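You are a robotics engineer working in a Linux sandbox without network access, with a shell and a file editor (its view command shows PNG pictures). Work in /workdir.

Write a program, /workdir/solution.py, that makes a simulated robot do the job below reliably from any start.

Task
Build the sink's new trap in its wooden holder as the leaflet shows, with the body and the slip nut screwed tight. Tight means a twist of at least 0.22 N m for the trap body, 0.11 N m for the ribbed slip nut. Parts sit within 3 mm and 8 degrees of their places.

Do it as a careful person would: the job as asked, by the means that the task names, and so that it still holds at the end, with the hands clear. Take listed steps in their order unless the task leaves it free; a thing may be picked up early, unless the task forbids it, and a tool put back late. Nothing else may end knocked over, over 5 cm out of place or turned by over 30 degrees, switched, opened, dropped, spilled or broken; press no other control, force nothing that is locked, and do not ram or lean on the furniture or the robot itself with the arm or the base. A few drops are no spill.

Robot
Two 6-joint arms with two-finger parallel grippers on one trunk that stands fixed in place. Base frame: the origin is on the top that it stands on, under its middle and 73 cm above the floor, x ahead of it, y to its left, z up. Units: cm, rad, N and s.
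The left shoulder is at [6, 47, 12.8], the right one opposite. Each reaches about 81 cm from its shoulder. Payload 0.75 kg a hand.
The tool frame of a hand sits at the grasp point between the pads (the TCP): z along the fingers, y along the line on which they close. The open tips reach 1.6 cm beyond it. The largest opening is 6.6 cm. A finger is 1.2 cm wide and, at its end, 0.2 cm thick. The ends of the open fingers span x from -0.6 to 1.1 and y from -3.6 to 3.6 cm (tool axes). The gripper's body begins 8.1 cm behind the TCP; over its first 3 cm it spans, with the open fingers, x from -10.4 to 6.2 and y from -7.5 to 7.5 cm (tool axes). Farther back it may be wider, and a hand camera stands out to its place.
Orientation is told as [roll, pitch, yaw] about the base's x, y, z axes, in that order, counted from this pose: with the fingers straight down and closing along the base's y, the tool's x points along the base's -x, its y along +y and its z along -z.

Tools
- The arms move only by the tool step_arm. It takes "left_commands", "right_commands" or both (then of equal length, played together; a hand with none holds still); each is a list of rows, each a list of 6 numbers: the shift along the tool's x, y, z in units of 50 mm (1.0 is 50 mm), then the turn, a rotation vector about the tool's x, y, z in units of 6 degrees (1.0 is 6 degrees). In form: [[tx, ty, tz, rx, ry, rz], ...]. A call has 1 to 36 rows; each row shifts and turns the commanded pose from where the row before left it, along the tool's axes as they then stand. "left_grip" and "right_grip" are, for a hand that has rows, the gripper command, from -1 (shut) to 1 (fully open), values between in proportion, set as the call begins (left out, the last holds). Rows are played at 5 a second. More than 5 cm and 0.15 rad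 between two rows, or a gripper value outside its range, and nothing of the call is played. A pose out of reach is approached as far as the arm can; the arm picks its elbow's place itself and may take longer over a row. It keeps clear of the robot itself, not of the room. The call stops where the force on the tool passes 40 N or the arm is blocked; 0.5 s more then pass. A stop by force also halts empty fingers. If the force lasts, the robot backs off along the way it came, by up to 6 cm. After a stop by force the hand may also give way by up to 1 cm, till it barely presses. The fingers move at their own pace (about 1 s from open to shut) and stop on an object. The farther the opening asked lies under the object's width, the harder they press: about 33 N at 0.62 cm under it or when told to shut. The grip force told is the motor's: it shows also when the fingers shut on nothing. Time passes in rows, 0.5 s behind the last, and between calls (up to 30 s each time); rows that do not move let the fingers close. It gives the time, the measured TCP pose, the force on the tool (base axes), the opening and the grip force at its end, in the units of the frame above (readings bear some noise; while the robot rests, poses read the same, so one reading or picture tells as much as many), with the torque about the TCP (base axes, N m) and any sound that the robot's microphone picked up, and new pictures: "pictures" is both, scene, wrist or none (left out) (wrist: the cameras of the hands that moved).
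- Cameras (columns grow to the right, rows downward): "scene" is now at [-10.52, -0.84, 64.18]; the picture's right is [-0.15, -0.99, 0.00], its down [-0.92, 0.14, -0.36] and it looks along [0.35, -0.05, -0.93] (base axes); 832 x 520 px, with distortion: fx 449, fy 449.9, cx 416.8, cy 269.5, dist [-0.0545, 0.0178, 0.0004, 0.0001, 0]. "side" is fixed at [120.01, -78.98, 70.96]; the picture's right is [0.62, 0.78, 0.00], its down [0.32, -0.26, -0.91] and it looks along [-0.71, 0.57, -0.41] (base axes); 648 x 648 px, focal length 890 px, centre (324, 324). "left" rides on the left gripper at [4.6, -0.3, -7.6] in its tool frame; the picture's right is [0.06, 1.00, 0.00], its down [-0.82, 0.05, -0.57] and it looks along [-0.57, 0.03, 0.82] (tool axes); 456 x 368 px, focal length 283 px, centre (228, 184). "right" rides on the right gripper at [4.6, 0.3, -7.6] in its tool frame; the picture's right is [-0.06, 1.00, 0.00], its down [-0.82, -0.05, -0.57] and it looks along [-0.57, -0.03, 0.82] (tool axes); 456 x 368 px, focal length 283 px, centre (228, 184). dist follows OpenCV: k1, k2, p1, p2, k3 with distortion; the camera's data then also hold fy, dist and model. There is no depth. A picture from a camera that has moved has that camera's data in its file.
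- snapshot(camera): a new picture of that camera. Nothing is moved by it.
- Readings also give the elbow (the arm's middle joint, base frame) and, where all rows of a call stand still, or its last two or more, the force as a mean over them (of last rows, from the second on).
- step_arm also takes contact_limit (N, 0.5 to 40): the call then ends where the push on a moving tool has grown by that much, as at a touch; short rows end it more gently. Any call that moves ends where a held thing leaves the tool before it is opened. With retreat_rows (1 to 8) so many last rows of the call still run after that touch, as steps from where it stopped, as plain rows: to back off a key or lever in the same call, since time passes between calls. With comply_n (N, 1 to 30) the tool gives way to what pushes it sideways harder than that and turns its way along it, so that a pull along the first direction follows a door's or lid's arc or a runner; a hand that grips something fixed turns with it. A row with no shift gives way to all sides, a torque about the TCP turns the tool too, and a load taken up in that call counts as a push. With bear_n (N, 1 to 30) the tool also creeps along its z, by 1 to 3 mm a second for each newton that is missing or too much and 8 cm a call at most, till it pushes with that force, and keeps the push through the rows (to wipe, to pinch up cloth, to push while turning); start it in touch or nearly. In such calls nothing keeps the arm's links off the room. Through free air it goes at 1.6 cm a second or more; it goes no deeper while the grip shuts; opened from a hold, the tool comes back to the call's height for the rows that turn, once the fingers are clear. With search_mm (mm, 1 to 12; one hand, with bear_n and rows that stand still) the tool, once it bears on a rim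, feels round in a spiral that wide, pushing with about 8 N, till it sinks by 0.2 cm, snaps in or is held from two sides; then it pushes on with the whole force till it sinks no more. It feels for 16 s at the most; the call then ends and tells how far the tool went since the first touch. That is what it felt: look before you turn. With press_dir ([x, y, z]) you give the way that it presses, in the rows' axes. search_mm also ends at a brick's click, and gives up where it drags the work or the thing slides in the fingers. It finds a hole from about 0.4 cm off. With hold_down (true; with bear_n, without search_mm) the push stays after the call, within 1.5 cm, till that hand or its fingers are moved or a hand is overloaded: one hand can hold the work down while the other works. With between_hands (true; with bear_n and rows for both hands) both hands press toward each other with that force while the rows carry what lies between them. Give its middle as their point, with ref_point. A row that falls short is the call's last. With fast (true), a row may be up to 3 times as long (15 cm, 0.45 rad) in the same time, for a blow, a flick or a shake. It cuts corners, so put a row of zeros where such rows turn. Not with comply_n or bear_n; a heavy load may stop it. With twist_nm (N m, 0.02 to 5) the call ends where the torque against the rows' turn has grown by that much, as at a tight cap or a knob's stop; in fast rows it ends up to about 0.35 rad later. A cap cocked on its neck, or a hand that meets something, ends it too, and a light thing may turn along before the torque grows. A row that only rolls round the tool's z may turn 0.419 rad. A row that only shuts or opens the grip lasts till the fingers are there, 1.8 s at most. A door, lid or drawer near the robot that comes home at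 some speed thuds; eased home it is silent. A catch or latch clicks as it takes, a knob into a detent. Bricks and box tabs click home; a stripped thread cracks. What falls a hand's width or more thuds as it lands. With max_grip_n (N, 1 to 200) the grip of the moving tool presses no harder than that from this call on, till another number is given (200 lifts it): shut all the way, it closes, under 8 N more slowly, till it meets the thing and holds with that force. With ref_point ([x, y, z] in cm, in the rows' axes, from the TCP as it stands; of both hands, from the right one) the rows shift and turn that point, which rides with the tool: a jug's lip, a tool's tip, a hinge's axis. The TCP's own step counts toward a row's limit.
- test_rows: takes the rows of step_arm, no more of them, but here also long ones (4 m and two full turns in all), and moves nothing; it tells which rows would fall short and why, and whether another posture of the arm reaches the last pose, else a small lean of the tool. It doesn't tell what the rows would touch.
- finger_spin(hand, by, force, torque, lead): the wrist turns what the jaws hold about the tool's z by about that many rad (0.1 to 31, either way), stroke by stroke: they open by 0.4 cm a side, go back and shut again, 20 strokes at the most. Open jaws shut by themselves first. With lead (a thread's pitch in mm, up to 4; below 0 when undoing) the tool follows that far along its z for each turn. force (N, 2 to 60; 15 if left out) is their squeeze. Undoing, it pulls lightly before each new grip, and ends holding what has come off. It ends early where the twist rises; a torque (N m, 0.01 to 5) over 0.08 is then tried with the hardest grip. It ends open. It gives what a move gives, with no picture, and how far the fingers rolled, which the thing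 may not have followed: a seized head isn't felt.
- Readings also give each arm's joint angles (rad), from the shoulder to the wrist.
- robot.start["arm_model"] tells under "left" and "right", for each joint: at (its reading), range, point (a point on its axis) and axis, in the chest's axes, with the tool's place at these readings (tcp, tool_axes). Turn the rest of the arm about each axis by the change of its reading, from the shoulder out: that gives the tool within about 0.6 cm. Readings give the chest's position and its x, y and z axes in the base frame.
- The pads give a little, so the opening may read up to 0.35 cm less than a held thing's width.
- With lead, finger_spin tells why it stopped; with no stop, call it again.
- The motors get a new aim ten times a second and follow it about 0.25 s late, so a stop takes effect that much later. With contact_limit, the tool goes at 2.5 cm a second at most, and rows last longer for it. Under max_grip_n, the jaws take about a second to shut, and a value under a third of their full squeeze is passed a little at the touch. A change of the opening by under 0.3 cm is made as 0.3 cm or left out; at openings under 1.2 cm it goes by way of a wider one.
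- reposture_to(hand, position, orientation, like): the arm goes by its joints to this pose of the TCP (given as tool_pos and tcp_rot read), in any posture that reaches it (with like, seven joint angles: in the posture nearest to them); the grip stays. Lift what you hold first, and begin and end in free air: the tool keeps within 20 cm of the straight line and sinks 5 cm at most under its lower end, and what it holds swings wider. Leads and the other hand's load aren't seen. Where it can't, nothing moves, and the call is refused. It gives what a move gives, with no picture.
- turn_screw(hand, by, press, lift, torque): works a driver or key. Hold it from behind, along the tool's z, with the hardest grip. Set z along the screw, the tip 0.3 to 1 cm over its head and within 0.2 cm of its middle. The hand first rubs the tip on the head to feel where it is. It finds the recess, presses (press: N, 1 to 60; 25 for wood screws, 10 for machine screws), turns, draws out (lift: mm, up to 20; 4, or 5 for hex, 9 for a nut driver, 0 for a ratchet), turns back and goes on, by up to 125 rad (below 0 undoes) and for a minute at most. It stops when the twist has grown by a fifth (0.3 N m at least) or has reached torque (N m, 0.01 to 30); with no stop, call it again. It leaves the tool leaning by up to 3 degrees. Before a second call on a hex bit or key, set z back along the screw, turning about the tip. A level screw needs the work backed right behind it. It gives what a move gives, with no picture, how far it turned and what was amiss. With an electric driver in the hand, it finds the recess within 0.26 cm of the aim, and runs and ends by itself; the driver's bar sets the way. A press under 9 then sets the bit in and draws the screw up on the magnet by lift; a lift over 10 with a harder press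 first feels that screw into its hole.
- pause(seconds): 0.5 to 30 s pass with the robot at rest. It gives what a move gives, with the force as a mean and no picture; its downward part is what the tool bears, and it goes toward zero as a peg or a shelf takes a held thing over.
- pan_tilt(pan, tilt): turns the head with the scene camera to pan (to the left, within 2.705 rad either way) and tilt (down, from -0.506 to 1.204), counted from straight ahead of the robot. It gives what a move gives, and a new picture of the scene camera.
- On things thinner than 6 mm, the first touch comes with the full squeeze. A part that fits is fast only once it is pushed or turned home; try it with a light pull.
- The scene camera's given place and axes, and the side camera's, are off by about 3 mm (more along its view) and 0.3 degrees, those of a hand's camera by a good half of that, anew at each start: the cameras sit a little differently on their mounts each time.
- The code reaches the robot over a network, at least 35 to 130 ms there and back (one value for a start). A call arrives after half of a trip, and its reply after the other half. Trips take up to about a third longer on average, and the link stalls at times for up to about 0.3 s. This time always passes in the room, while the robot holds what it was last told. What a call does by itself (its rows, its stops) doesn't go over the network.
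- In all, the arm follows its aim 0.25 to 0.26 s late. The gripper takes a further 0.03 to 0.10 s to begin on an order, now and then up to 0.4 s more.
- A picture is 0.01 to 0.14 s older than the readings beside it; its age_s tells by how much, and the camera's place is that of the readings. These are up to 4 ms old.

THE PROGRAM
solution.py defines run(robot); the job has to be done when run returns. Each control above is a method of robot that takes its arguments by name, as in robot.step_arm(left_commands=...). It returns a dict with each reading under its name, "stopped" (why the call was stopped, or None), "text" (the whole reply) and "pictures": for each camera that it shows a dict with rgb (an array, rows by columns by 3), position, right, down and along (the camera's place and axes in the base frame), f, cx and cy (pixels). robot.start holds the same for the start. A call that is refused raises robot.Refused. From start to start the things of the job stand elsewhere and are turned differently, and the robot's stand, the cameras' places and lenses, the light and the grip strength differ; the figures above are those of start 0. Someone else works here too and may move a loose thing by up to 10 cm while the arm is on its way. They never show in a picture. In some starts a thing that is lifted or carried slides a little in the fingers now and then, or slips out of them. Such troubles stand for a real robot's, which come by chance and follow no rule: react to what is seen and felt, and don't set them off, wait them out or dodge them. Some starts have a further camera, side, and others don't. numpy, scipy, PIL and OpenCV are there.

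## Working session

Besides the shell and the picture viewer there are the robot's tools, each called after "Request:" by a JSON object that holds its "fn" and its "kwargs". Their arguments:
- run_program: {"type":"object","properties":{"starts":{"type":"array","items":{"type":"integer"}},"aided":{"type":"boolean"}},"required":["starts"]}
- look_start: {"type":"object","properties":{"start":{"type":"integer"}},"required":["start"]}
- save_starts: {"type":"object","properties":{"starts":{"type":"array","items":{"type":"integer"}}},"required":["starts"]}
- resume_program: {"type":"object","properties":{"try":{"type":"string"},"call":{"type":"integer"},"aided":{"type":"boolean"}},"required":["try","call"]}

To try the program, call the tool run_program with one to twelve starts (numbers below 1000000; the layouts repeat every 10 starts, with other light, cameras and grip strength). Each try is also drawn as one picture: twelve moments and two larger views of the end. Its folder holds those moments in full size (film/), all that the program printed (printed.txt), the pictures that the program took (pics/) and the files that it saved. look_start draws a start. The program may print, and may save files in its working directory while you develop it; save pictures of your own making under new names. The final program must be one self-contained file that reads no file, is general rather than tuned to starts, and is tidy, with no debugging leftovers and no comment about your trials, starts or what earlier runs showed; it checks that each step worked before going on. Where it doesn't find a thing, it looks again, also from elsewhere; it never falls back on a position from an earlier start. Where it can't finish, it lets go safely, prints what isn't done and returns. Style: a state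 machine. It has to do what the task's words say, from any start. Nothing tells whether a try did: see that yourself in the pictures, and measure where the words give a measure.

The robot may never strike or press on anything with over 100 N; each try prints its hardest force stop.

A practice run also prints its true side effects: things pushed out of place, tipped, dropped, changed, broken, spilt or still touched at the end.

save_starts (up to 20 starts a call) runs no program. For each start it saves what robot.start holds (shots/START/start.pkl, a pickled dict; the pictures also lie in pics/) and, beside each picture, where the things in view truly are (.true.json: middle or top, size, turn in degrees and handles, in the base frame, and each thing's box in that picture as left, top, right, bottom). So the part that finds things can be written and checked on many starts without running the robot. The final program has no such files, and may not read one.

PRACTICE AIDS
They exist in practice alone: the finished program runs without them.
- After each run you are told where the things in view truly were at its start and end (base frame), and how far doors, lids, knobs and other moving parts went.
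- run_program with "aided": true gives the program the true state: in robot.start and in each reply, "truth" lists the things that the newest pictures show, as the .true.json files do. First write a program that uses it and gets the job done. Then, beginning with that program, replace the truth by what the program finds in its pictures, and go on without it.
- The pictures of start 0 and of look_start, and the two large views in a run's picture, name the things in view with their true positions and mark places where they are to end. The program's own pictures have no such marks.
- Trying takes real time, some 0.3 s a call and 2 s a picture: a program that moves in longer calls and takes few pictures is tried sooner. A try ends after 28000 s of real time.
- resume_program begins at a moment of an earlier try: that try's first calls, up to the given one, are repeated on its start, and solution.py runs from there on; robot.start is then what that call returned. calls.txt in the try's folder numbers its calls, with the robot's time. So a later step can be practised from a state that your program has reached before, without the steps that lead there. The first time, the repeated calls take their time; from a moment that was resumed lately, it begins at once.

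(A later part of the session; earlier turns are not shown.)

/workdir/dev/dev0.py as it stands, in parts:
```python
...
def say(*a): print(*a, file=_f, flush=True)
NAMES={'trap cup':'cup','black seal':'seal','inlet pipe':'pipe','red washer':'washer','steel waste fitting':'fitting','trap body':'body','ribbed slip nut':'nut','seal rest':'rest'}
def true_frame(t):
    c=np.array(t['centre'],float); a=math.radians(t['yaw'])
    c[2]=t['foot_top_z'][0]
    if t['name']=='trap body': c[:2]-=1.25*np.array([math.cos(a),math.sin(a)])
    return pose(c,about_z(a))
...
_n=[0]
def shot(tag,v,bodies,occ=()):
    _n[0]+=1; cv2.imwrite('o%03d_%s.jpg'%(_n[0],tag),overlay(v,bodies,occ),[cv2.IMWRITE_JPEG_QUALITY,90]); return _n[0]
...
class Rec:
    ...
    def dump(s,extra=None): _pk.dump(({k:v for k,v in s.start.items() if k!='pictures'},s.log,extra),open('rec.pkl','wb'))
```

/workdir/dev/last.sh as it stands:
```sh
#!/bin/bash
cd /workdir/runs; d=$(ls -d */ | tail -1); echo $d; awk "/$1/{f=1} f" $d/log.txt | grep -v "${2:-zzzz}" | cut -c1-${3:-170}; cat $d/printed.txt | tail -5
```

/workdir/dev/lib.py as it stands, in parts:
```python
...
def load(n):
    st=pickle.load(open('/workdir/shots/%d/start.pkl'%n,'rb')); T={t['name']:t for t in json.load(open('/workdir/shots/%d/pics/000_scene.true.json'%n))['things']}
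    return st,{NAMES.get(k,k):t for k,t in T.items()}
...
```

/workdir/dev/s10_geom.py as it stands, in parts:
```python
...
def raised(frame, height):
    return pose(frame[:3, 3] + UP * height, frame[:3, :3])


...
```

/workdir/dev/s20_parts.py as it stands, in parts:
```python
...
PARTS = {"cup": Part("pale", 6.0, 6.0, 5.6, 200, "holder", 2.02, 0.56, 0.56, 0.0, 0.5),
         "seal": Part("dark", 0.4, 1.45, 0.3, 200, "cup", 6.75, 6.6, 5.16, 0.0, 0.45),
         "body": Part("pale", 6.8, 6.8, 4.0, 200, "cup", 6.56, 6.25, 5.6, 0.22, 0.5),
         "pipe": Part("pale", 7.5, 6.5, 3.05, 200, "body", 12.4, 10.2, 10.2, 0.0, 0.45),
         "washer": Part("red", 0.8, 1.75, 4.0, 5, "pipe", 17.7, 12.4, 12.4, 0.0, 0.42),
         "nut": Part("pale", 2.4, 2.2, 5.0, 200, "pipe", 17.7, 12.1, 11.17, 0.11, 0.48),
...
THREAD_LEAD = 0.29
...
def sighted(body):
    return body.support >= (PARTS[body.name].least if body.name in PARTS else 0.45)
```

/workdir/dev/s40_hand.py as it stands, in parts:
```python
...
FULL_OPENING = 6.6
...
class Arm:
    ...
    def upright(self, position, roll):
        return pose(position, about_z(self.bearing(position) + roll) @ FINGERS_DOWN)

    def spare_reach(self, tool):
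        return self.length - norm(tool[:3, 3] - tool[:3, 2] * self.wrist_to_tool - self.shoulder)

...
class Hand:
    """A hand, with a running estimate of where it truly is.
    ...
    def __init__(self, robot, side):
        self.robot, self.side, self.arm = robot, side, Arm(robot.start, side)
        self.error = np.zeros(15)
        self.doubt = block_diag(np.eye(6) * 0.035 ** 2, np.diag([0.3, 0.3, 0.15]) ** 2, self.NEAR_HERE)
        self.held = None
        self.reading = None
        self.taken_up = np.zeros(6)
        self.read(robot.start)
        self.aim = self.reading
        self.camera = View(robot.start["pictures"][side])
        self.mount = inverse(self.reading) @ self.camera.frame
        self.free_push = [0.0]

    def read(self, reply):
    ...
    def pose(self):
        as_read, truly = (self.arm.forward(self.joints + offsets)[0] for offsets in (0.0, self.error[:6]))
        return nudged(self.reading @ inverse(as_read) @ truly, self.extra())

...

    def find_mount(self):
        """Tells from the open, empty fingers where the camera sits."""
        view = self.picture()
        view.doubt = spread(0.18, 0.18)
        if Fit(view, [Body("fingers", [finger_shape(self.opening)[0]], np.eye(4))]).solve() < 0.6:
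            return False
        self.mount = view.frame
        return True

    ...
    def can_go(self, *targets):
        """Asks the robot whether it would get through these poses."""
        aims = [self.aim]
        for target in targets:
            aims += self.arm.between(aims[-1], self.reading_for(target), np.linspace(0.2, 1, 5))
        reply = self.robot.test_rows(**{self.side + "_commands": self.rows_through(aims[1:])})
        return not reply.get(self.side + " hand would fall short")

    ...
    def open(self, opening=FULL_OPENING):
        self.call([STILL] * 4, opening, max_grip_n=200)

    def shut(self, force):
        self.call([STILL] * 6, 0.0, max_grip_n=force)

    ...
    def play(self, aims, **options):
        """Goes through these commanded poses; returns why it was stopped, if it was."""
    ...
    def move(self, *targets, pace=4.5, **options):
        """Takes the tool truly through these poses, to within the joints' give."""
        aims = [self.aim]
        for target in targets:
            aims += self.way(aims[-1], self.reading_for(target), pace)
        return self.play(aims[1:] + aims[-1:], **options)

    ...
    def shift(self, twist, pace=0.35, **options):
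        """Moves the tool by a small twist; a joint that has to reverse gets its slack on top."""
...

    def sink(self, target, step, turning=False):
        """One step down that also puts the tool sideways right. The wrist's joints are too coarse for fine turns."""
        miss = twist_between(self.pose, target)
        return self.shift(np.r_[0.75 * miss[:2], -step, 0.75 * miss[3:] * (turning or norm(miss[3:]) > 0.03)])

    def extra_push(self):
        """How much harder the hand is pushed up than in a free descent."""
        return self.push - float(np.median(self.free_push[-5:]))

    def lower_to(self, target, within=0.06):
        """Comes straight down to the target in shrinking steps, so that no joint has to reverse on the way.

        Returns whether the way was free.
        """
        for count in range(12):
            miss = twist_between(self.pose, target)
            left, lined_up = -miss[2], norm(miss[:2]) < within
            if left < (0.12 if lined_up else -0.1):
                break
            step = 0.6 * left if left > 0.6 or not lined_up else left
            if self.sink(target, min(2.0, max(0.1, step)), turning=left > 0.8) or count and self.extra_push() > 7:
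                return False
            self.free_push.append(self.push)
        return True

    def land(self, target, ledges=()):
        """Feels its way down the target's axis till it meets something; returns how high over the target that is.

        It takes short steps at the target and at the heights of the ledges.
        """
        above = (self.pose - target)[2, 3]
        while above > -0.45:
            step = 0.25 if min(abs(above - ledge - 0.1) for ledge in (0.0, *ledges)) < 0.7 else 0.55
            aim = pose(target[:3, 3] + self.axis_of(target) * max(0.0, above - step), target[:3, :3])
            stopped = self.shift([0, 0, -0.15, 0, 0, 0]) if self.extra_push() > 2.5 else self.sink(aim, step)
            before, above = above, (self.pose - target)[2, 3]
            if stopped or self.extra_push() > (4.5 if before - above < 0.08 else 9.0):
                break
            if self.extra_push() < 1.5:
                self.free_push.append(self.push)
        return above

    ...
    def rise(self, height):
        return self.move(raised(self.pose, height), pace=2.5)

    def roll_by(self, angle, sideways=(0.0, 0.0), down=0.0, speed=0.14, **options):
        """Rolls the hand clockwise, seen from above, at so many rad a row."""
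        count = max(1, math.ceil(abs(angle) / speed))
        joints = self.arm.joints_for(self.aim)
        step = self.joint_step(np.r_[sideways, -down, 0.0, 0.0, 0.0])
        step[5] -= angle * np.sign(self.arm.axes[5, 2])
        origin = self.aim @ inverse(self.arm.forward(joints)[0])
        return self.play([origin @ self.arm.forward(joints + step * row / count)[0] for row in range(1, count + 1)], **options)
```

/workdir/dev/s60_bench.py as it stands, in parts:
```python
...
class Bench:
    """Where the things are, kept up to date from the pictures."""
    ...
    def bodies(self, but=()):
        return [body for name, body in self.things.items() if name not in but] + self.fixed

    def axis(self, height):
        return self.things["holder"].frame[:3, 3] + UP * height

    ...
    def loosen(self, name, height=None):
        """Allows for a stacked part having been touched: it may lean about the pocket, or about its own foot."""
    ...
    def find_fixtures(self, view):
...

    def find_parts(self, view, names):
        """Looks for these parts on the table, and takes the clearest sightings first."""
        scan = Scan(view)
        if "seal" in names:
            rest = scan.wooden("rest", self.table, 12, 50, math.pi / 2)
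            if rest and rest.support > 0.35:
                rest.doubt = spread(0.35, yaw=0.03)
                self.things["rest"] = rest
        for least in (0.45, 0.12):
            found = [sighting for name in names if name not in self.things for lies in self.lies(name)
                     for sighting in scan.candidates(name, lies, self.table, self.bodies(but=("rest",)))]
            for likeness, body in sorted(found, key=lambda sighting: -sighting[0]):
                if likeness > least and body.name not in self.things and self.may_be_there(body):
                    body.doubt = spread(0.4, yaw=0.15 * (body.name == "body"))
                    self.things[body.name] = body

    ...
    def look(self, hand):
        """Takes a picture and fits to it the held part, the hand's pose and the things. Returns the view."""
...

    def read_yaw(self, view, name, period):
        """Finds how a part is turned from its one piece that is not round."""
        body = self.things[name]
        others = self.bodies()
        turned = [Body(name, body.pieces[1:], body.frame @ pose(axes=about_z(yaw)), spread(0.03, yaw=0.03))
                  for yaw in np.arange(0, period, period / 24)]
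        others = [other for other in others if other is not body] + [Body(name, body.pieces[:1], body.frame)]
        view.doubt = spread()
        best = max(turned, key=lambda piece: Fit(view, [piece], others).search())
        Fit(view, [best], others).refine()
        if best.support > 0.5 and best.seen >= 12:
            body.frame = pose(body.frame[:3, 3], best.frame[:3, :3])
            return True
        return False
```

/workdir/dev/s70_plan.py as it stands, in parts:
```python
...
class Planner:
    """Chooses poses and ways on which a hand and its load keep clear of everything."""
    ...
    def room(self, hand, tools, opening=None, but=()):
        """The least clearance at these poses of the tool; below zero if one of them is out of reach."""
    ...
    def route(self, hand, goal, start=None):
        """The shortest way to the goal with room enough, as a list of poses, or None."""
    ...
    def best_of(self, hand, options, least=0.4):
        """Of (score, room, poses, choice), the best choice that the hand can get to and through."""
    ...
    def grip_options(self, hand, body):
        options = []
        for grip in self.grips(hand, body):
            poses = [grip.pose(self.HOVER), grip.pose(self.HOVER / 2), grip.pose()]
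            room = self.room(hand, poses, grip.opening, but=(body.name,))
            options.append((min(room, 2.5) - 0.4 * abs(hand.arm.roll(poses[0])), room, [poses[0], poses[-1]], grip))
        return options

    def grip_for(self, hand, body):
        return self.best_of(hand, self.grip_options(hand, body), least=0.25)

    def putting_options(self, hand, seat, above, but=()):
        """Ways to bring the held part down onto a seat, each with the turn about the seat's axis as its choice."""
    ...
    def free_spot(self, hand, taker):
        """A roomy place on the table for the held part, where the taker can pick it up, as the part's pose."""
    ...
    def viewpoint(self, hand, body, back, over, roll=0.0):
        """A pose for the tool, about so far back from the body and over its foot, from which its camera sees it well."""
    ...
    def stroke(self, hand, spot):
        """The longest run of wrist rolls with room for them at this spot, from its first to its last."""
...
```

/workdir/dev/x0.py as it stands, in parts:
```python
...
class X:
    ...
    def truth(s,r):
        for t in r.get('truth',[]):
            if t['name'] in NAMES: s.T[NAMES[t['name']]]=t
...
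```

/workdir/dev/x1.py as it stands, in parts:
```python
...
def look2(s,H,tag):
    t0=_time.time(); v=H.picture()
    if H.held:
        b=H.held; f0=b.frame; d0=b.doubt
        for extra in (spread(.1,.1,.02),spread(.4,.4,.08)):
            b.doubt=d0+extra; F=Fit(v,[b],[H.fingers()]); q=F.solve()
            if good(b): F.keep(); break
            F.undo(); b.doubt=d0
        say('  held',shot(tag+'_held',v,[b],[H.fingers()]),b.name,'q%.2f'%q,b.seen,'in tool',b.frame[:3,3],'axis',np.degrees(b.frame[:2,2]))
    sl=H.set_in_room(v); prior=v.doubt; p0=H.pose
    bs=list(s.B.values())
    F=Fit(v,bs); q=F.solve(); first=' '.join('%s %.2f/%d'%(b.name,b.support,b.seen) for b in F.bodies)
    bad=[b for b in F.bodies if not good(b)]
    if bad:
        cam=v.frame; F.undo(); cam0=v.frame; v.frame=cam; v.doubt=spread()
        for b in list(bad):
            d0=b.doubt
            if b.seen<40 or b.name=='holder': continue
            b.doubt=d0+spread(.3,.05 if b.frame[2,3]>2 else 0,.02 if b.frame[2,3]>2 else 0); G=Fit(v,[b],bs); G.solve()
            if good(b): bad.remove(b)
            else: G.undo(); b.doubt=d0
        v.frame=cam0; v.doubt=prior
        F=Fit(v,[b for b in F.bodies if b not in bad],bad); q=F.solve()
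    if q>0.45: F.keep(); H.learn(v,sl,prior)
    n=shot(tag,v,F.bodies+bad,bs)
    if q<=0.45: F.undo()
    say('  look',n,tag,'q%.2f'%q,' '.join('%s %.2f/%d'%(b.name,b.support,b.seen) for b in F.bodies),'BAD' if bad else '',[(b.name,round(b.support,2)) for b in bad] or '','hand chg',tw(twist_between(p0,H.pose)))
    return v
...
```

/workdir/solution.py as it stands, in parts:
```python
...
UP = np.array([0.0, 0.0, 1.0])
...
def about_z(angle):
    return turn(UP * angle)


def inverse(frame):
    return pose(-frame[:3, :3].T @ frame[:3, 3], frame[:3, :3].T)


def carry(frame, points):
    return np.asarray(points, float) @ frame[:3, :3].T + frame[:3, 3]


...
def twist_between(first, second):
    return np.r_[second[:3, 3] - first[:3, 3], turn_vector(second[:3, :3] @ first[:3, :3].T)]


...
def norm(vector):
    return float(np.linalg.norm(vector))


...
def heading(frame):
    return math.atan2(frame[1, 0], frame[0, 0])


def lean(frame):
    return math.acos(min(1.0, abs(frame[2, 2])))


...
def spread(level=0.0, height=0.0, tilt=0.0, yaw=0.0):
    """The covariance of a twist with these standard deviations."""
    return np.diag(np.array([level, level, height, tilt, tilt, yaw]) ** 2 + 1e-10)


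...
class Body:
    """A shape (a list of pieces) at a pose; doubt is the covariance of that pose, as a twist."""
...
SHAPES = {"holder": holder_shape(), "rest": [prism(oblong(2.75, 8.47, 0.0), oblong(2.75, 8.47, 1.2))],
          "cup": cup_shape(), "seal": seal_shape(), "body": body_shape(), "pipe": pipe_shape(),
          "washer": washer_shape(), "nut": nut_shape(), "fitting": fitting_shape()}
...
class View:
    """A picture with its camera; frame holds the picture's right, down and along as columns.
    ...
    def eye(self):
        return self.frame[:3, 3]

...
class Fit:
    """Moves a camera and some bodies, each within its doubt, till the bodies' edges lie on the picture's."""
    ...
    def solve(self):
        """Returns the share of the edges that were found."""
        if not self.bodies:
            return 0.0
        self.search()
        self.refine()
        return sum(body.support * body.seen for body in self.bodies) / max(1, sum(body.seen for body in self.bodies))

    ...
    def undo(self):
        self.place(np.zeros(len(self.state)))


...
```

```bash
cd /workdir/dev; python3 - <<'EOF'
p='/workdir/dev/s40_hand.py'; s=open(p).read()
a=s.index("    def sink(self"); b=s.index("    def extra_push(")
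s=s[:a]+'''    def miss(self, target):
        """The shift that is left to the target, taken at the held part's foot if there is one."""
        foot = self.held.frame if self.held else np.eye(4)
        return (target @ foot - self.pose @ foot)[:3, 3]

    def sink(self, target, step, turning=False):
        """One step down that also puts the tool sideways right. The wrist's joints are too coarse for fine turns."""
        twist = twist_between(self.pose, target)
        if not turning and norm(twist[3:]) < 0.03:
            twist = np.r_[self.miss(target), 0.0, 0.0, 0.0]
        return self.shift(np.r_[0.75 * twist[:2], -step, 0.75 * twist[3:]])

'''+s[b:]
s=s.replace('''            miss = twist_between(self.pose, target)
            left, lined_up''','''            miss = self.miss(target)
            left, lined_up''')
s=s.replace("above = (self.pose - target)[2, 3]\n        while","above = -self.miss(target)[2]\n        while").replace("above, (self.pose - target)[2, 3]","above, -self.miss(target)[2]")
s=s.replace('''    def roll_by(self''','''    def spin(self, angle):
        """Rolls the free hand fast, clockwise as seen from above."""
        count = max(1, math.ceil(abs(angle) / 0.4))
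        return self.play([self.aim @ pose(axes=about_z(angle * row / count)) for row in range(1, count + 1)])

    def roll_by(self''')
s=s.replace("        self.held = None\n        self.reading = None\n","        self.held, self.reading, self.calibrated = None, None, False\n")
open(p,'w').write(s)
p='/workdir/dev/s70_plan.py'; s=open(p).read()
s=s.replace("grip.opening, but=(body.name,))",'grip.opening, but=(body.name, "rest" if body.name == "seal" else None))')
open(p,'w').write(s)
EOF
cat > s80_job.py <<'EOF'
# ---------------------------------------------------------------- the job


class Setback(Exception):
    """A step did not go as meant."""


class Job:
    """The state machine: each state is a method that returns the next state."""

    MOST_SETBACKS = 8

    def __init__(self, robot):
        self.robot = robot
        self.hands = [Hand(robot, side) for side in ("left", "right")]
        self.bench = Bench([hand.arm for hand in self.hands])
        self.planner = Planner(self.bench)
        self.todo = list(PARTS)
        self.setbacks = collections.Counter()
        self.hand, self.grip = self.hands[0], None
        self.turned, self.idle_twists = 0.0, []

    def run(self):
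        state = self.survey
        while state:
            state = self.attempt(state)

    def attempt(self, state):
        try:
            return state()
        except (Setback, self.robot.Refused) as reason:
            print("setback while at %s (%s): %s" % (state.__name__, self.name, reason))
            self.setbacks[self.name] += 1
            return None if state == self.finish else self.recover

    @property
    def name(self):
        return self.todo[0] if self.todo else "end"

    @property
    def part(self):
        return PARTS[self.name]

    # ---- helpers

    def travel(self, hand, goal):
        way = self.planner.route(hand, goal)
        if way is None:
            raise Setback("no clear way")
        stopped = hand.move(*way)
        if stopped:
            raise Setback(stopped)

    def park(self, hand):
        side = np.sign(hand.arm.shoulder[1])
        spots = [hand.arm.upright(np.array([x, side * y, 26.0]), 0.0) for x, y in ((24, 36), (20, 30), (14, 26))]
        spot = max(spots, key=lambda spot: min(3.0, self.planner.room(hand, [spot])))
        if norm(hand.miss(spot)) > 3.0:
            self.travel(hand, spot)

    def take_turn(self, hand):
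        """Makes this the working hand; the first time, it learns from the holder where it truly is."""
        for other in self.hands:
            if other is not hand:
                self.park(other)
        self.hand = hand
        if hand.calibrated:
            return
        holder, mounted, sightings = self.bench.things["holder"], False, 0
        for back, over, roll in ((7, 17, 0.0), (5, 12, 1.0), (5, 14, -1.0), (9, 15, 0.5), (9, 20, -0.5)):
            mounted = mounted or hand.find_mount()
            self.look_at(holder, back, over, roll)
            sightings += sighted(holder)
            if sightings == 3:
                hand.calibrated = True
                return
        raise Setback("the hand's camera does not find the holder")

    def look_at(self, body, back, over, roll=0.0):
        spot = self.planner.viewpoint(self.hand, body, back, over, roll)
        if spot is None:
            raise Setback("no place from which to see the " + body.name)
        self.travel(self.hand, spot)
        return self.bench.look(self.hand)

    def head_view(self, pan):
        view = View(self.robot.pan_tilt(pan=pan, tilt=1.15)["pictures"]["scene"])
        if "holder" in self.bench.things:
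            view.doubt = spread(0.3, 0.3, 0.005, 0.005)
            known = [Body(body.name, body.pieces, body.frame, body.doubt) for body in self.bench.things.values()]
            fit = Fit(view, known, self.bench.fixed)
            if fit.solve() < 0.35:
                fit.undo()
            view.doubt = spread()
        return view

    def builds(self, hand):
        """Whether this hand reaches well enough to put the part in its place."""
        over = self.bench.axis(self.part.mouth + self.part.grip + 3.0)
        nearest = min(self.hands, key=lambda each: norm(over - each.arm.shoulder))
        return hand is nearest or hand.arm.spare_reach(hand.arm.upright(over, 0.0)) > 4.0

    def confirm(self, body):
        self.bench.look(self.hand)
        if not sighted(body):
            del self.bench.things[body.name]
            self.bench.refuted.append((body.name, body.frame[:3, 3]))
            raise Setback("it is not where it was seen")

    def grasp(self, force):
        hand = self.hand
        hand.shut(force)
        hand.held = self.bench.things.pop(self.name)
        hand.held.frame = inverse(hand.pose) @ hand.held.frame
        hand.held.doubt = spread(0.12, 0.08, 0.02)
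        if self.name != "seal":
            hand.held.frame[1, 3] = 0.0
        self.feel_hold()

    def feel_hold(self):
        hand = self.hand
        if hand.opening < max(0.12, self.part.width - 1.2):
            hand.held = None
            raise Setback("the fingers are empty")

    def see_hold(self):
        self.feel_hold()
        self.bench.look(self.hand)
        if not sighted(self.hand.held):
            raise Setback("the held part is not seen as expected")

    def release(self):
        hand, body = self.hand, self.hand.held
        body.frame, hand.held = hand.pose @ body.frame, None
        body.doubt = spread(0.2, yaw=0.08 * (body.name == "body"))
        self.bench.things[body.name] = body
        hand.open(1.3 if body.name == "seal" else FULL_OPENING)
        return body

    def rise_clear(self):
        """Goes straight up till the hand and its load are free of what stands round them."""
        hand = self.hand
        for height in np.arange(0.0, 16.0, 1.5):
            higher = raised(hand.pose, height + 1.5)
            lowest = carry(hand.pose, carry(hand.held.frame, hand.held.corners) if hand.held else [(0, 0, 1.6)])[:, 2].min()
            if hand.arm.spare_reach(higher) < 1.5 or (
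                    lowest + height > 3.0 and self.planner.room(hand, [raised(hand.pose, height)]) > 2.0):
                break
        if height:
            hand.rise(height)

    # ---- states

    def survey(self):
        self.bench.find_fixtures(View(self.robot.start["pictures"]["scene"]))
        for hand in self.hands:
            self.park(hand)
        for pan in (0.0, 0.7, -0.7):
            view = View(self.robot.pan_tilt(pan=pan, tilt=1.15)["pictures"]["scene"])
            self.bench.find_fixtures(view)
            if "holder" in self.bench.things:
                self.bench.find_parts(view, self.todo)
                return self.choose
        raise Setback("the holder is not found")

    def choose(self):
        """Takes on the next part, with a hand that can place it if there is one."""
        if not self.todo:
            return self.finish
        if any(name not in self.bench.things for name in self.todo[:1]):
            return self.find
        body = self.bench.things[self.name]
        for hand in sorted(self.hands, key=lambda hand: (not self.builds(hand), hand is not self.hand)):
            if max(option[1] for option in self.planner.grip_options(hand, body)) > 0.25:
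                self.take_turn(hand)
                self.grip = self.planner.grip_for(hand, body)
                if self.grip:
                    return self.pick
        del self.bench.things[self.name]
        raise Setback("no hand can get at it")

    def find(self):
        for hand in self.hands:
            self.park(hand)
        for pan in (0.0, 0.8, -0.8):
            self.bench.find_parts(self.head_view(pan), [name for name in self.todo if name not in self.bench.things])
            if self.name in self.bench.things:
                return self.choose
        self.bench.refuted.clear()
        raise Setback("it is not found")

    def pick(self):
        hand, grip, body = self.hand, self.grip, self.grip.body
        hand.open(grip.opening)
        if self.name == "cup":
            for roll in (0.0, 1.0, -1.0):
                view = self.look_at(body, 7.0, 9.0, roll)
                if sighted(body) and self.bench.read_yaw(view, "cup", math.pi / 3):
                    break
        self.travel(hand, grip.pose(self.planner.HOVER))
        for above in (3.0, 0.0):
            self.confirm(body)
            if not hand.lower_to(grip.pose(above), within=0.1):
                raise Setback("the fingers met something")
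        self.confirm(body)
        self.grasp(self.part.force)
        hand.rise(self.planner.HOVER)
        self.see_hold()
        return self.place if self.builds(hand) else self.set_down

    def set_down(self):
        """Puts the held part on a free spot of the table, within reach of a hand that can place it."""
        hand = self.hand
        seat = self.planner.free_spot(hand, max(self.hands, key=lambda each: (self.builds(each), each is hand)))
        if seat is None:
            raise Setback("no free spot on the table")
        self.travel(hand, raised(seat, 4.0) @ inverse(hand.held.frame))
        self.feel_hold()
        self.bench.look(hand)
        hand.lower_to(raised(seat, 0.8) @ inverse(hand.held.frame), within=0.3)
        hand.land(seat @ inverse(hand.held.frame))
        body = self.release()
        body.frame = pose(body.frame[:3, 3] * (1, 1, 0), about_z(heading(body.frame)))
        hand.rise(self.planner.HOVER)
        self.confirm(body)
        return self.choose

    def place(self):
        hand, part, bench = self.hand, self.part, self.bench
        guide, mouth = bench.things[part.on], part.mouth - part.lands

        def seat(above=0.0):
            return guide.frame @ pose(UP * (part.lands - guide.frame[2, 3] + above))

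        turned = self.planner.best_of(hand, self.planner.putting_options(hand, seat(), mouth + 3.0, bench.stack + ["holder"]))
        if turned is None:
            raise Setback("no room to put it in place")

        def tool(above=0.0):
            return seat(above) @ turned @ inverse(hand.held.frame)

        self.travel(hand, tool(mouth + 3.0))
        self.see_hold()
        hand.lower_to(tool(mouth + 0.7))
        self.see_hold()
        left = hand.land(tool(), ledges=(mouth,))
        self.feel_hold()
        if left > (0.18 if part.twist and mouth < 1 else 0.35):
            raise Setback("it sticks %.1f mm above its seat" % (10 * left))
        bench.stack.append(self.name)
        self.turned, self.idle_twists = 0.0, []
        return self.screw if part.twist else self.check

    def screw(self):
        """One stroke of the wrist, down the thread."""
        hand, part = self.hand, self.part
        last = self.planner.stroke(hand, hand.pose[:3, 3])[1]
        while hand.arm.roll(hand.pose) - last > 0.1:
            angle = min(1.2, hand.arm.roll(hand.pose) - last)
            foot = (hand.pose @ hand.held.frame)[:3, 3]
            stopped = hand.roll_by(angle, 0.5 * (self.bench.axis(0) - foot)[:2], THREAD_LEAD * angle / (2 * math.pi),
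                                   0.07 if foot[2] < part.home + 0.3 else 0.14, twist_nm=0.2)
            self.turned += angle
            if not stopped and hand.twist < self.idle_twist() + 0.15:
                self.idle_twists.append(hand.twist)
            elif self.tighten():
                return self.check
        if self.turned > 45:
            raise Setback("the thread does not take")
        return self.regrip

    def idle_twist(self):
        return float(np.median(self.idle_twists)) if self.idle_twists else 0.2

    def tighten(self):
        """Turns on in small steps till the twist, less the wrist's own friction, is well over what tight means."""
        most = 0.0
        for _ in range(16):
            self.hand.roll_by(0.025)
            most = max(most, self.hand.twist - self.idle_twist())
            if most > 0.33:
                break
        print("%s: twist %.2f N m" % (self.name, most))
        return most > self.part.twist + 0.04

    def regrip(self):
        hand, part = self.hand, self.part
        body = self.release()
        self.bench.loosen(self.name, body.frame[2, 3])
        hand.rise(1.5)
        first = self.planner.stroke(hand, hand.pose[:3, 3])[0]
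        hand.spin(hand.arm.roll(hand.pose) - first)
        self.bench.look(hand)
        spot = carry(body.frame, UP * part.grip)
        if not hand.lower_to(hand.arm.upright(spot, first), within=0.1):
            raise Setback("the fingers met something")
        self.grasp(200 if self.name == "body" else 16)
        return self.screw

    def seated(self, name):
        body, part = self.bench.things[name], PARTS[name]
        off = body.frame[:3, 3] - self.bench.axis(part.home)
        slack = 0.6 if name == "seal" else 0.25
        return sighted(body) and norm(off[:2]) < 0.35 and abs(off[2]) < slack and lean(body.frame) < 0.12 + slack / 4

    def check(self):
        """Lets go, and sees whether the part sits where it should."""
        hand, bench = self.hand, self.bench
        body = self.release() if hand.held else bench.things[self.name]
        bench.loosen(self.name, self.part.home)
        for name in bench.stack[:-1]:
            bench.loosen(name)
        self.rise_clear()
        bench.look(hand)
        for roll in (0.0, 1.0, -1.0):
            if self.seated(self.name):
                self.todo.pop(0)
                return self.choose
            bench.loosen(self.name, self.part.home)
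            self.look_at(body, 8.0, self.part.height + 7.0, roll)
        bench.stack.remove(self.name)
        del bench.things[self.name]
        raise Setback("it does not sit in its place")

    def recover(self):
        if self.setbacks[self.name] > self.MOST_SETBACKS:
            return self.finish
        if "holder" not in self.bench.things:
            return self.survey
        hand = self.hand
        if hand.held:
            self.feel_hold()
        self.rise_clear()
        if not hand.held:
            return self.choose
        for name in self.bench.stack:
            self.bench.loosen(name)
        return self.place if self.builds(hand) and self.setbacks[self.name] % 3 else self.set_down

    def finish(self):
        for name in self.todo:
            print("not done:", name)
        for hand in self.hands:
            self.hand = hand
            hand.open()
            hand.held = None
            self.rise_clear()
            self.park(hand)
        return None


def run(robot):
    Job(robot).run()
EOF
cat > dev1.py <<'EOF'
# ---- dev wrapper: logging, checkpoints, resume
import io as _io, os as _os, traceback as _tb, builtins as _bi
_T0=_time.time(); _G=globals()
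def print(*a): _bi.print(*a); say('!!',*a)
class Counted:
    def __init__(s,robot,n=0): s._r=robot; s.start=robot.start; s.Refused=robot.Refused; s.n=n; s.t=robot.start.get('time',0); s.truth={}; s.last=None
    def __getattr__(s,k):
        f=getattr(s._r,k)
        def g(**kw):
            s.n+=1; r=f(**kw); s.t=r.get('time',s.t); s.last=r
            for t in r.get('truth',[]): s.truth[NAMES.get(t['name'],t['name'])]=t
            if r.get('stopped'): say('      STOP',s.n,r['stopped'][:150])
            if k=='test_rows' and 'short' in r['text']: say('      test',r['text'][:200])
            for key in r:
                if 'sound' in key or 'heard' in key: say('      SOUND',s.n,key,r[key])
            return r
        return g
def _pid(o):
    if isinstance(o,Counted): return 'robot'
    if isinstance(o,type) and _G.get(o.__name__) is o and o.__module__==Job.__module__: return 'cls:'+o.__name__
    if isinstance(o,list):
        for k,v in SHAPES.items():
            if o is v: return 'shape:'+k
    if isinstance(o,np.ndarray) and o.size>50000: return 'big'
def _dump(job,state,path):
    p=_pk.Pickler(open(path,'wb')); p.persistent_id=_pid; p.dump((job,state))
def _load(path,robot):
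    u=_pk.Unpickler(open(path,'rb')); u.persistent_load=lambda i:robot if i=='robot' else None if i=='big' else _G[i[4:]] if i.startswith('cls:') else SHAPES[i[6:]]
    return u.load()
_look=Bench.look; _tag=['']
def _look2(s,hand):
    t0=_time.process_time(); p0=hand.pose; v=_look(s,hand); bs=[b for b in s.things.values() if b.seen>=8]; txt=''
    if hand.held:
        h=hand.held; txt='[%s %.2f/%d at %s ax %s] '%(h.name,h.support,h.seen,h.frame[:3,3],np.degrees(h.frame[:2,2]).round(1))
        r=v.riders; v.riders=r[:1]; n=shot(_tag[0],v,bs+[Body(h.name,h.pieces,v.frame@inverse(hand.mount)@h.frame)],s.bodies()); v.riders=r
    else: n=shot(_tag[0],v,bs,s.bodies())
    d=twist_between(p0,hand.pose)
    say('   look',n,hand.side[0],txt+' '.join('%s %.2f/%d'%(b.name,b.support,b.seen) for b in bs),'| d %.1fmm %.1fdeg'%(norm(d[:3])*10,math.degrees(norm(d[3:]))),'%.1fs'%(_time.process_time()-t0))
    return v
Bench.look=_look2
def _wrap(cls,name,fmt):
    f=getattr(cls,name)
    def g(s,*a,**k):
        t0=_time.process_time(); r=f(s,*a,**k); m=fmt(s,a,r,_time.process_time()-t0)
        if m: say('     ',m)
        return r
    g.__name__=name; setattr(cls,name,g)
_trace=[]
_sh=Hand.shift
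def _shift(s,*a,**k):
    r=_sh(s,*a,**k); _trace.append((s.pose,s.push)); return r
Hand.shift=_shift
def _steps(s,t):
    f=s.held.frame if s.held else np.eye(4); o=' '.join('(%.1f %.1f %.1f|%.0f)'%(*((p@f-t@f)[:3,3]*10),F) for p,F in _trace[-14:]); _trace.clear(); return o
_wrap(Hand,'lower_to',lambda s,a,r,t:(len(_trace),_trace.clear(),'lower %s mm F%.1f %s'%((-s.miss(a[0])*10).round(1),s.push,'' if r else 'BLOCKED'))[2])
_wrap(Hand,'land',lambda s,a,r,t:'land '+_steps(s,a[0]))
_wrap(Hand,'shut',lambda s,a,r,t:'shut w%.2f'%s.opening)
_wrap(Hand,'find_mount',lambda s,a,r,t:'mount %s %s'%(r,s.mount[:3,3]))
_wrap(Hand,'roll_by',lambda s,a,r,t:'roll %.2f -> %.2f T%.2f F%.1f %s'%(a[0],s.arm.roll(s.pose),s.twist,s.push,(s.pose@s.held.frame)[:3,3]))
_wrap(Planner,'route',lambda s,a,r,t:(r is None or t>1.5) and 'route %s to %s %.1fs'%(r and len(r),a[1][:3,3],t))
_wrap(Bench,'read_yaw',lambda s,a,r,t:'yaw %s %.1f'%(r,math.degrees(heading(s.things[a[1]].frame))%60))
def _found(s,a,r,t):
    shot('scan',a[0],[b for b in s.things.values()],s.bodies())
    return 'scan %d %s -> %s %.1fs'%(_n[0],a[1],' '.join('%s %s %.2f'%(b.name,b.frame[:3,3].round(1),b.support) for b in s.things.values() if b.name in list(a[1])+['rest','holder']),t)
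_wrap(Bench,'find_parts',_found)
def run(robot):
    R=Counted(robot); state=None
    if robot.start.get('time',1)>0.5:
        d,n=open('/workdir/dev/resume.txt').read().split()[:2]; R.n=int(n)
        job,name=_load('/workdir/runs/%s/ck%s.pkl'%(d,n),R); state=getattr(job,name)
        if _os.path.exists('/workdir/dev/patch.py'): 
            env=dict(_G,job=job,state=state); exec(open('/workdir/dev/patch.py').read(),env); state=env['state']
    else: job=Job(R); state=job.survey
    stop=open('/workdir/dev/stop.txt').read().split() if _os.path.exists('/workdir/dev/stop.txt') else []
    while state:
        _tag[0]=job.name+'_'+state.__name__
        t=R.truth.get(job.name); b=job.bench.things.get(job.name) if state.__name__!='choose' else None
        if state.__name__=='choose' and job.bench.stack: t=R.truth.get(job.bench.stack[-1]); b=job.bench.things.get(job.bench.stack[-1])
        say('== %s %s call %d t %.0f real %.0f cpu %.0f'%(job.name,state.__name__,R.n,R.t,_time.time()-_T0,_time.process_time()),job.hand.side,
            'est %s %.1fdeg'%((b.frame[:3,3]-job.bench.axis(0)*(b.name in job.bench.stack)),math.degrees(lean(b.frame))) if b else '','true %s z%s yaw %s tilt %s'%(t['centre'][:2],t['foot_top_z'][0],t['yaw'],t['tilt']) if t else '')
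        _dump(job,state.__name__,'ck%d.pkl'%R.n)
        if _tag[0] in stop or ('setback' in stop and sum(job.setbacks.values())>=int(stop[stop.index('setback')+1])): break
        try: state=job.attempt(state)
        except Exception: say(_tb.format_exc()); raise
    say('END todo',job.todo,'setbacks',dict(job.setbacks),'calls',R.n,'t %.0f real %.0f'%(R.t,_time.time()-_T0))
EOF
cat > mk.sh <<'EOF'
#!/bin/bash
# mk.sh extra files...
cd /workdir/dev
cat s[0-9][0-9]_*.py "$@" > ../solution.py
python3 -m py_compile ../solution.py
EOF
echo "setback 4" > stop.txt; ./mk.sh dev0.py dev1.py
```

```text
(no output)
```

Request:
{"fn": "run_program", "kwargs": {"starts": [4], "aided": true}}

```text
start 4: the program crashed; ended at 0 s after 0 calls; force stops 0; side effects: none; picture: runs/025_start4/film.png
truly, at the start (base frame, cm): trap cup middle [8.4, 10.6, 3.0], turned -116.0 degrees; black seal middle [10.4, 25.3, 1.4], turned -89.0 degrees; inlet pipe middle [0.0, -10.3, 3.8], turned -172.0 degrees; red washer middle [22.6, -21.1, 0.4], turned 119.0 degrees; steel waste fitting middle [13.4, -16.0, 2.0], turned -144.0 degrees; trap body middle [-3.3, 12.9, 3.4], turned -121.0 degrees; ribbed slip nut middle [2.0, -31.0, 1.2], turned 101.0 degrees; trap leaflet middle [39.4, -2.7, 13.3], turned -89.0 degrees
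truly, at the end (base frame, cm): trap cup middle [8.4, 10.6, 3.0], turned -116.0 degrees; black seal middle [10.4, 25.3, 1.4], turned -89.0 degrees; inlet pipe middle [0.0, -10.3, 3.8], turned -172.0 degrees; red washer middle [22.6, -21.1, 0.4], turned 119.0 degrees; steel waste fitting middle [13.4, -16.0, 2.0], turned -144.0 degrees; trap body middle [-3.3, 12.9, 3.4], turned -121.0 degrees; ribbed slip nut middle [2.0, -31.0, 1.2], turned 101.0 degrees; trap leaflet middle [39.4, -2.7, 13.3], turned -89.0 degrees
Traceback (most recent call last):
  File "solution.py", line 1736, in run
    say('== %s %s call %d t %.0f real %.0f cpu %.0f'%(job.name,state.__name__,R.n,R.t,_time.time()-_T0,_time.process_time()),job.hand.side,
    ~~~^^^^^^^^^^^^^^^^^^^^^^^^^^^^^^^^^^^^^^^^^^^^^^^^^^^^^^^^^^^^^^^^^^^^^^^^^^^^^^^^^^^^^^^^^^^^^^^^^^^^^^^^^^^^^^^^^^^^^^^^^^^^^^^^^^^^
  File "solution.py", line 1625, in say
    def say(*a): print(*a, file=_f, flush=True)
                 ~~~~~^^^^^^^^^^^^^^^^^^^^^^^^^
TypeError: print() got an unexpected keyword argument 'file'
```

```bash
cd /workdir; dev/last.sh . "zzz" 260 | head -150
```

```text
025_start4/
        ^^^^^^^^^^^^^^^^^^^^^^^^^^^^^^^^^^^^^^^^^^^^^^^^^^^^^^^^^^^^^^^^^^^^^^^^^^^^^^^^^^^^^^^^^^^^^^^^^^^^^^^^^^^^^^^^^^^^^^^^^^^^^^^^^^^^^^^^^^^^^^^^^^^^^^^^^^^^^^^^^^^^^^^^^^^^^^^^^^^^^^^^^^^^^^^^^^^^^^^^^^^^^^^^^^^^^^^^^^^^
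  File "solution.py", line 1625, in say
    def say(*a): print(*a, file=_f, flush=True)
                 ~~~~~^^^^^^^^^^^^^^^^^^^^^^^^^
TypeError: print() got an unexpected keyword argument 'file'
```

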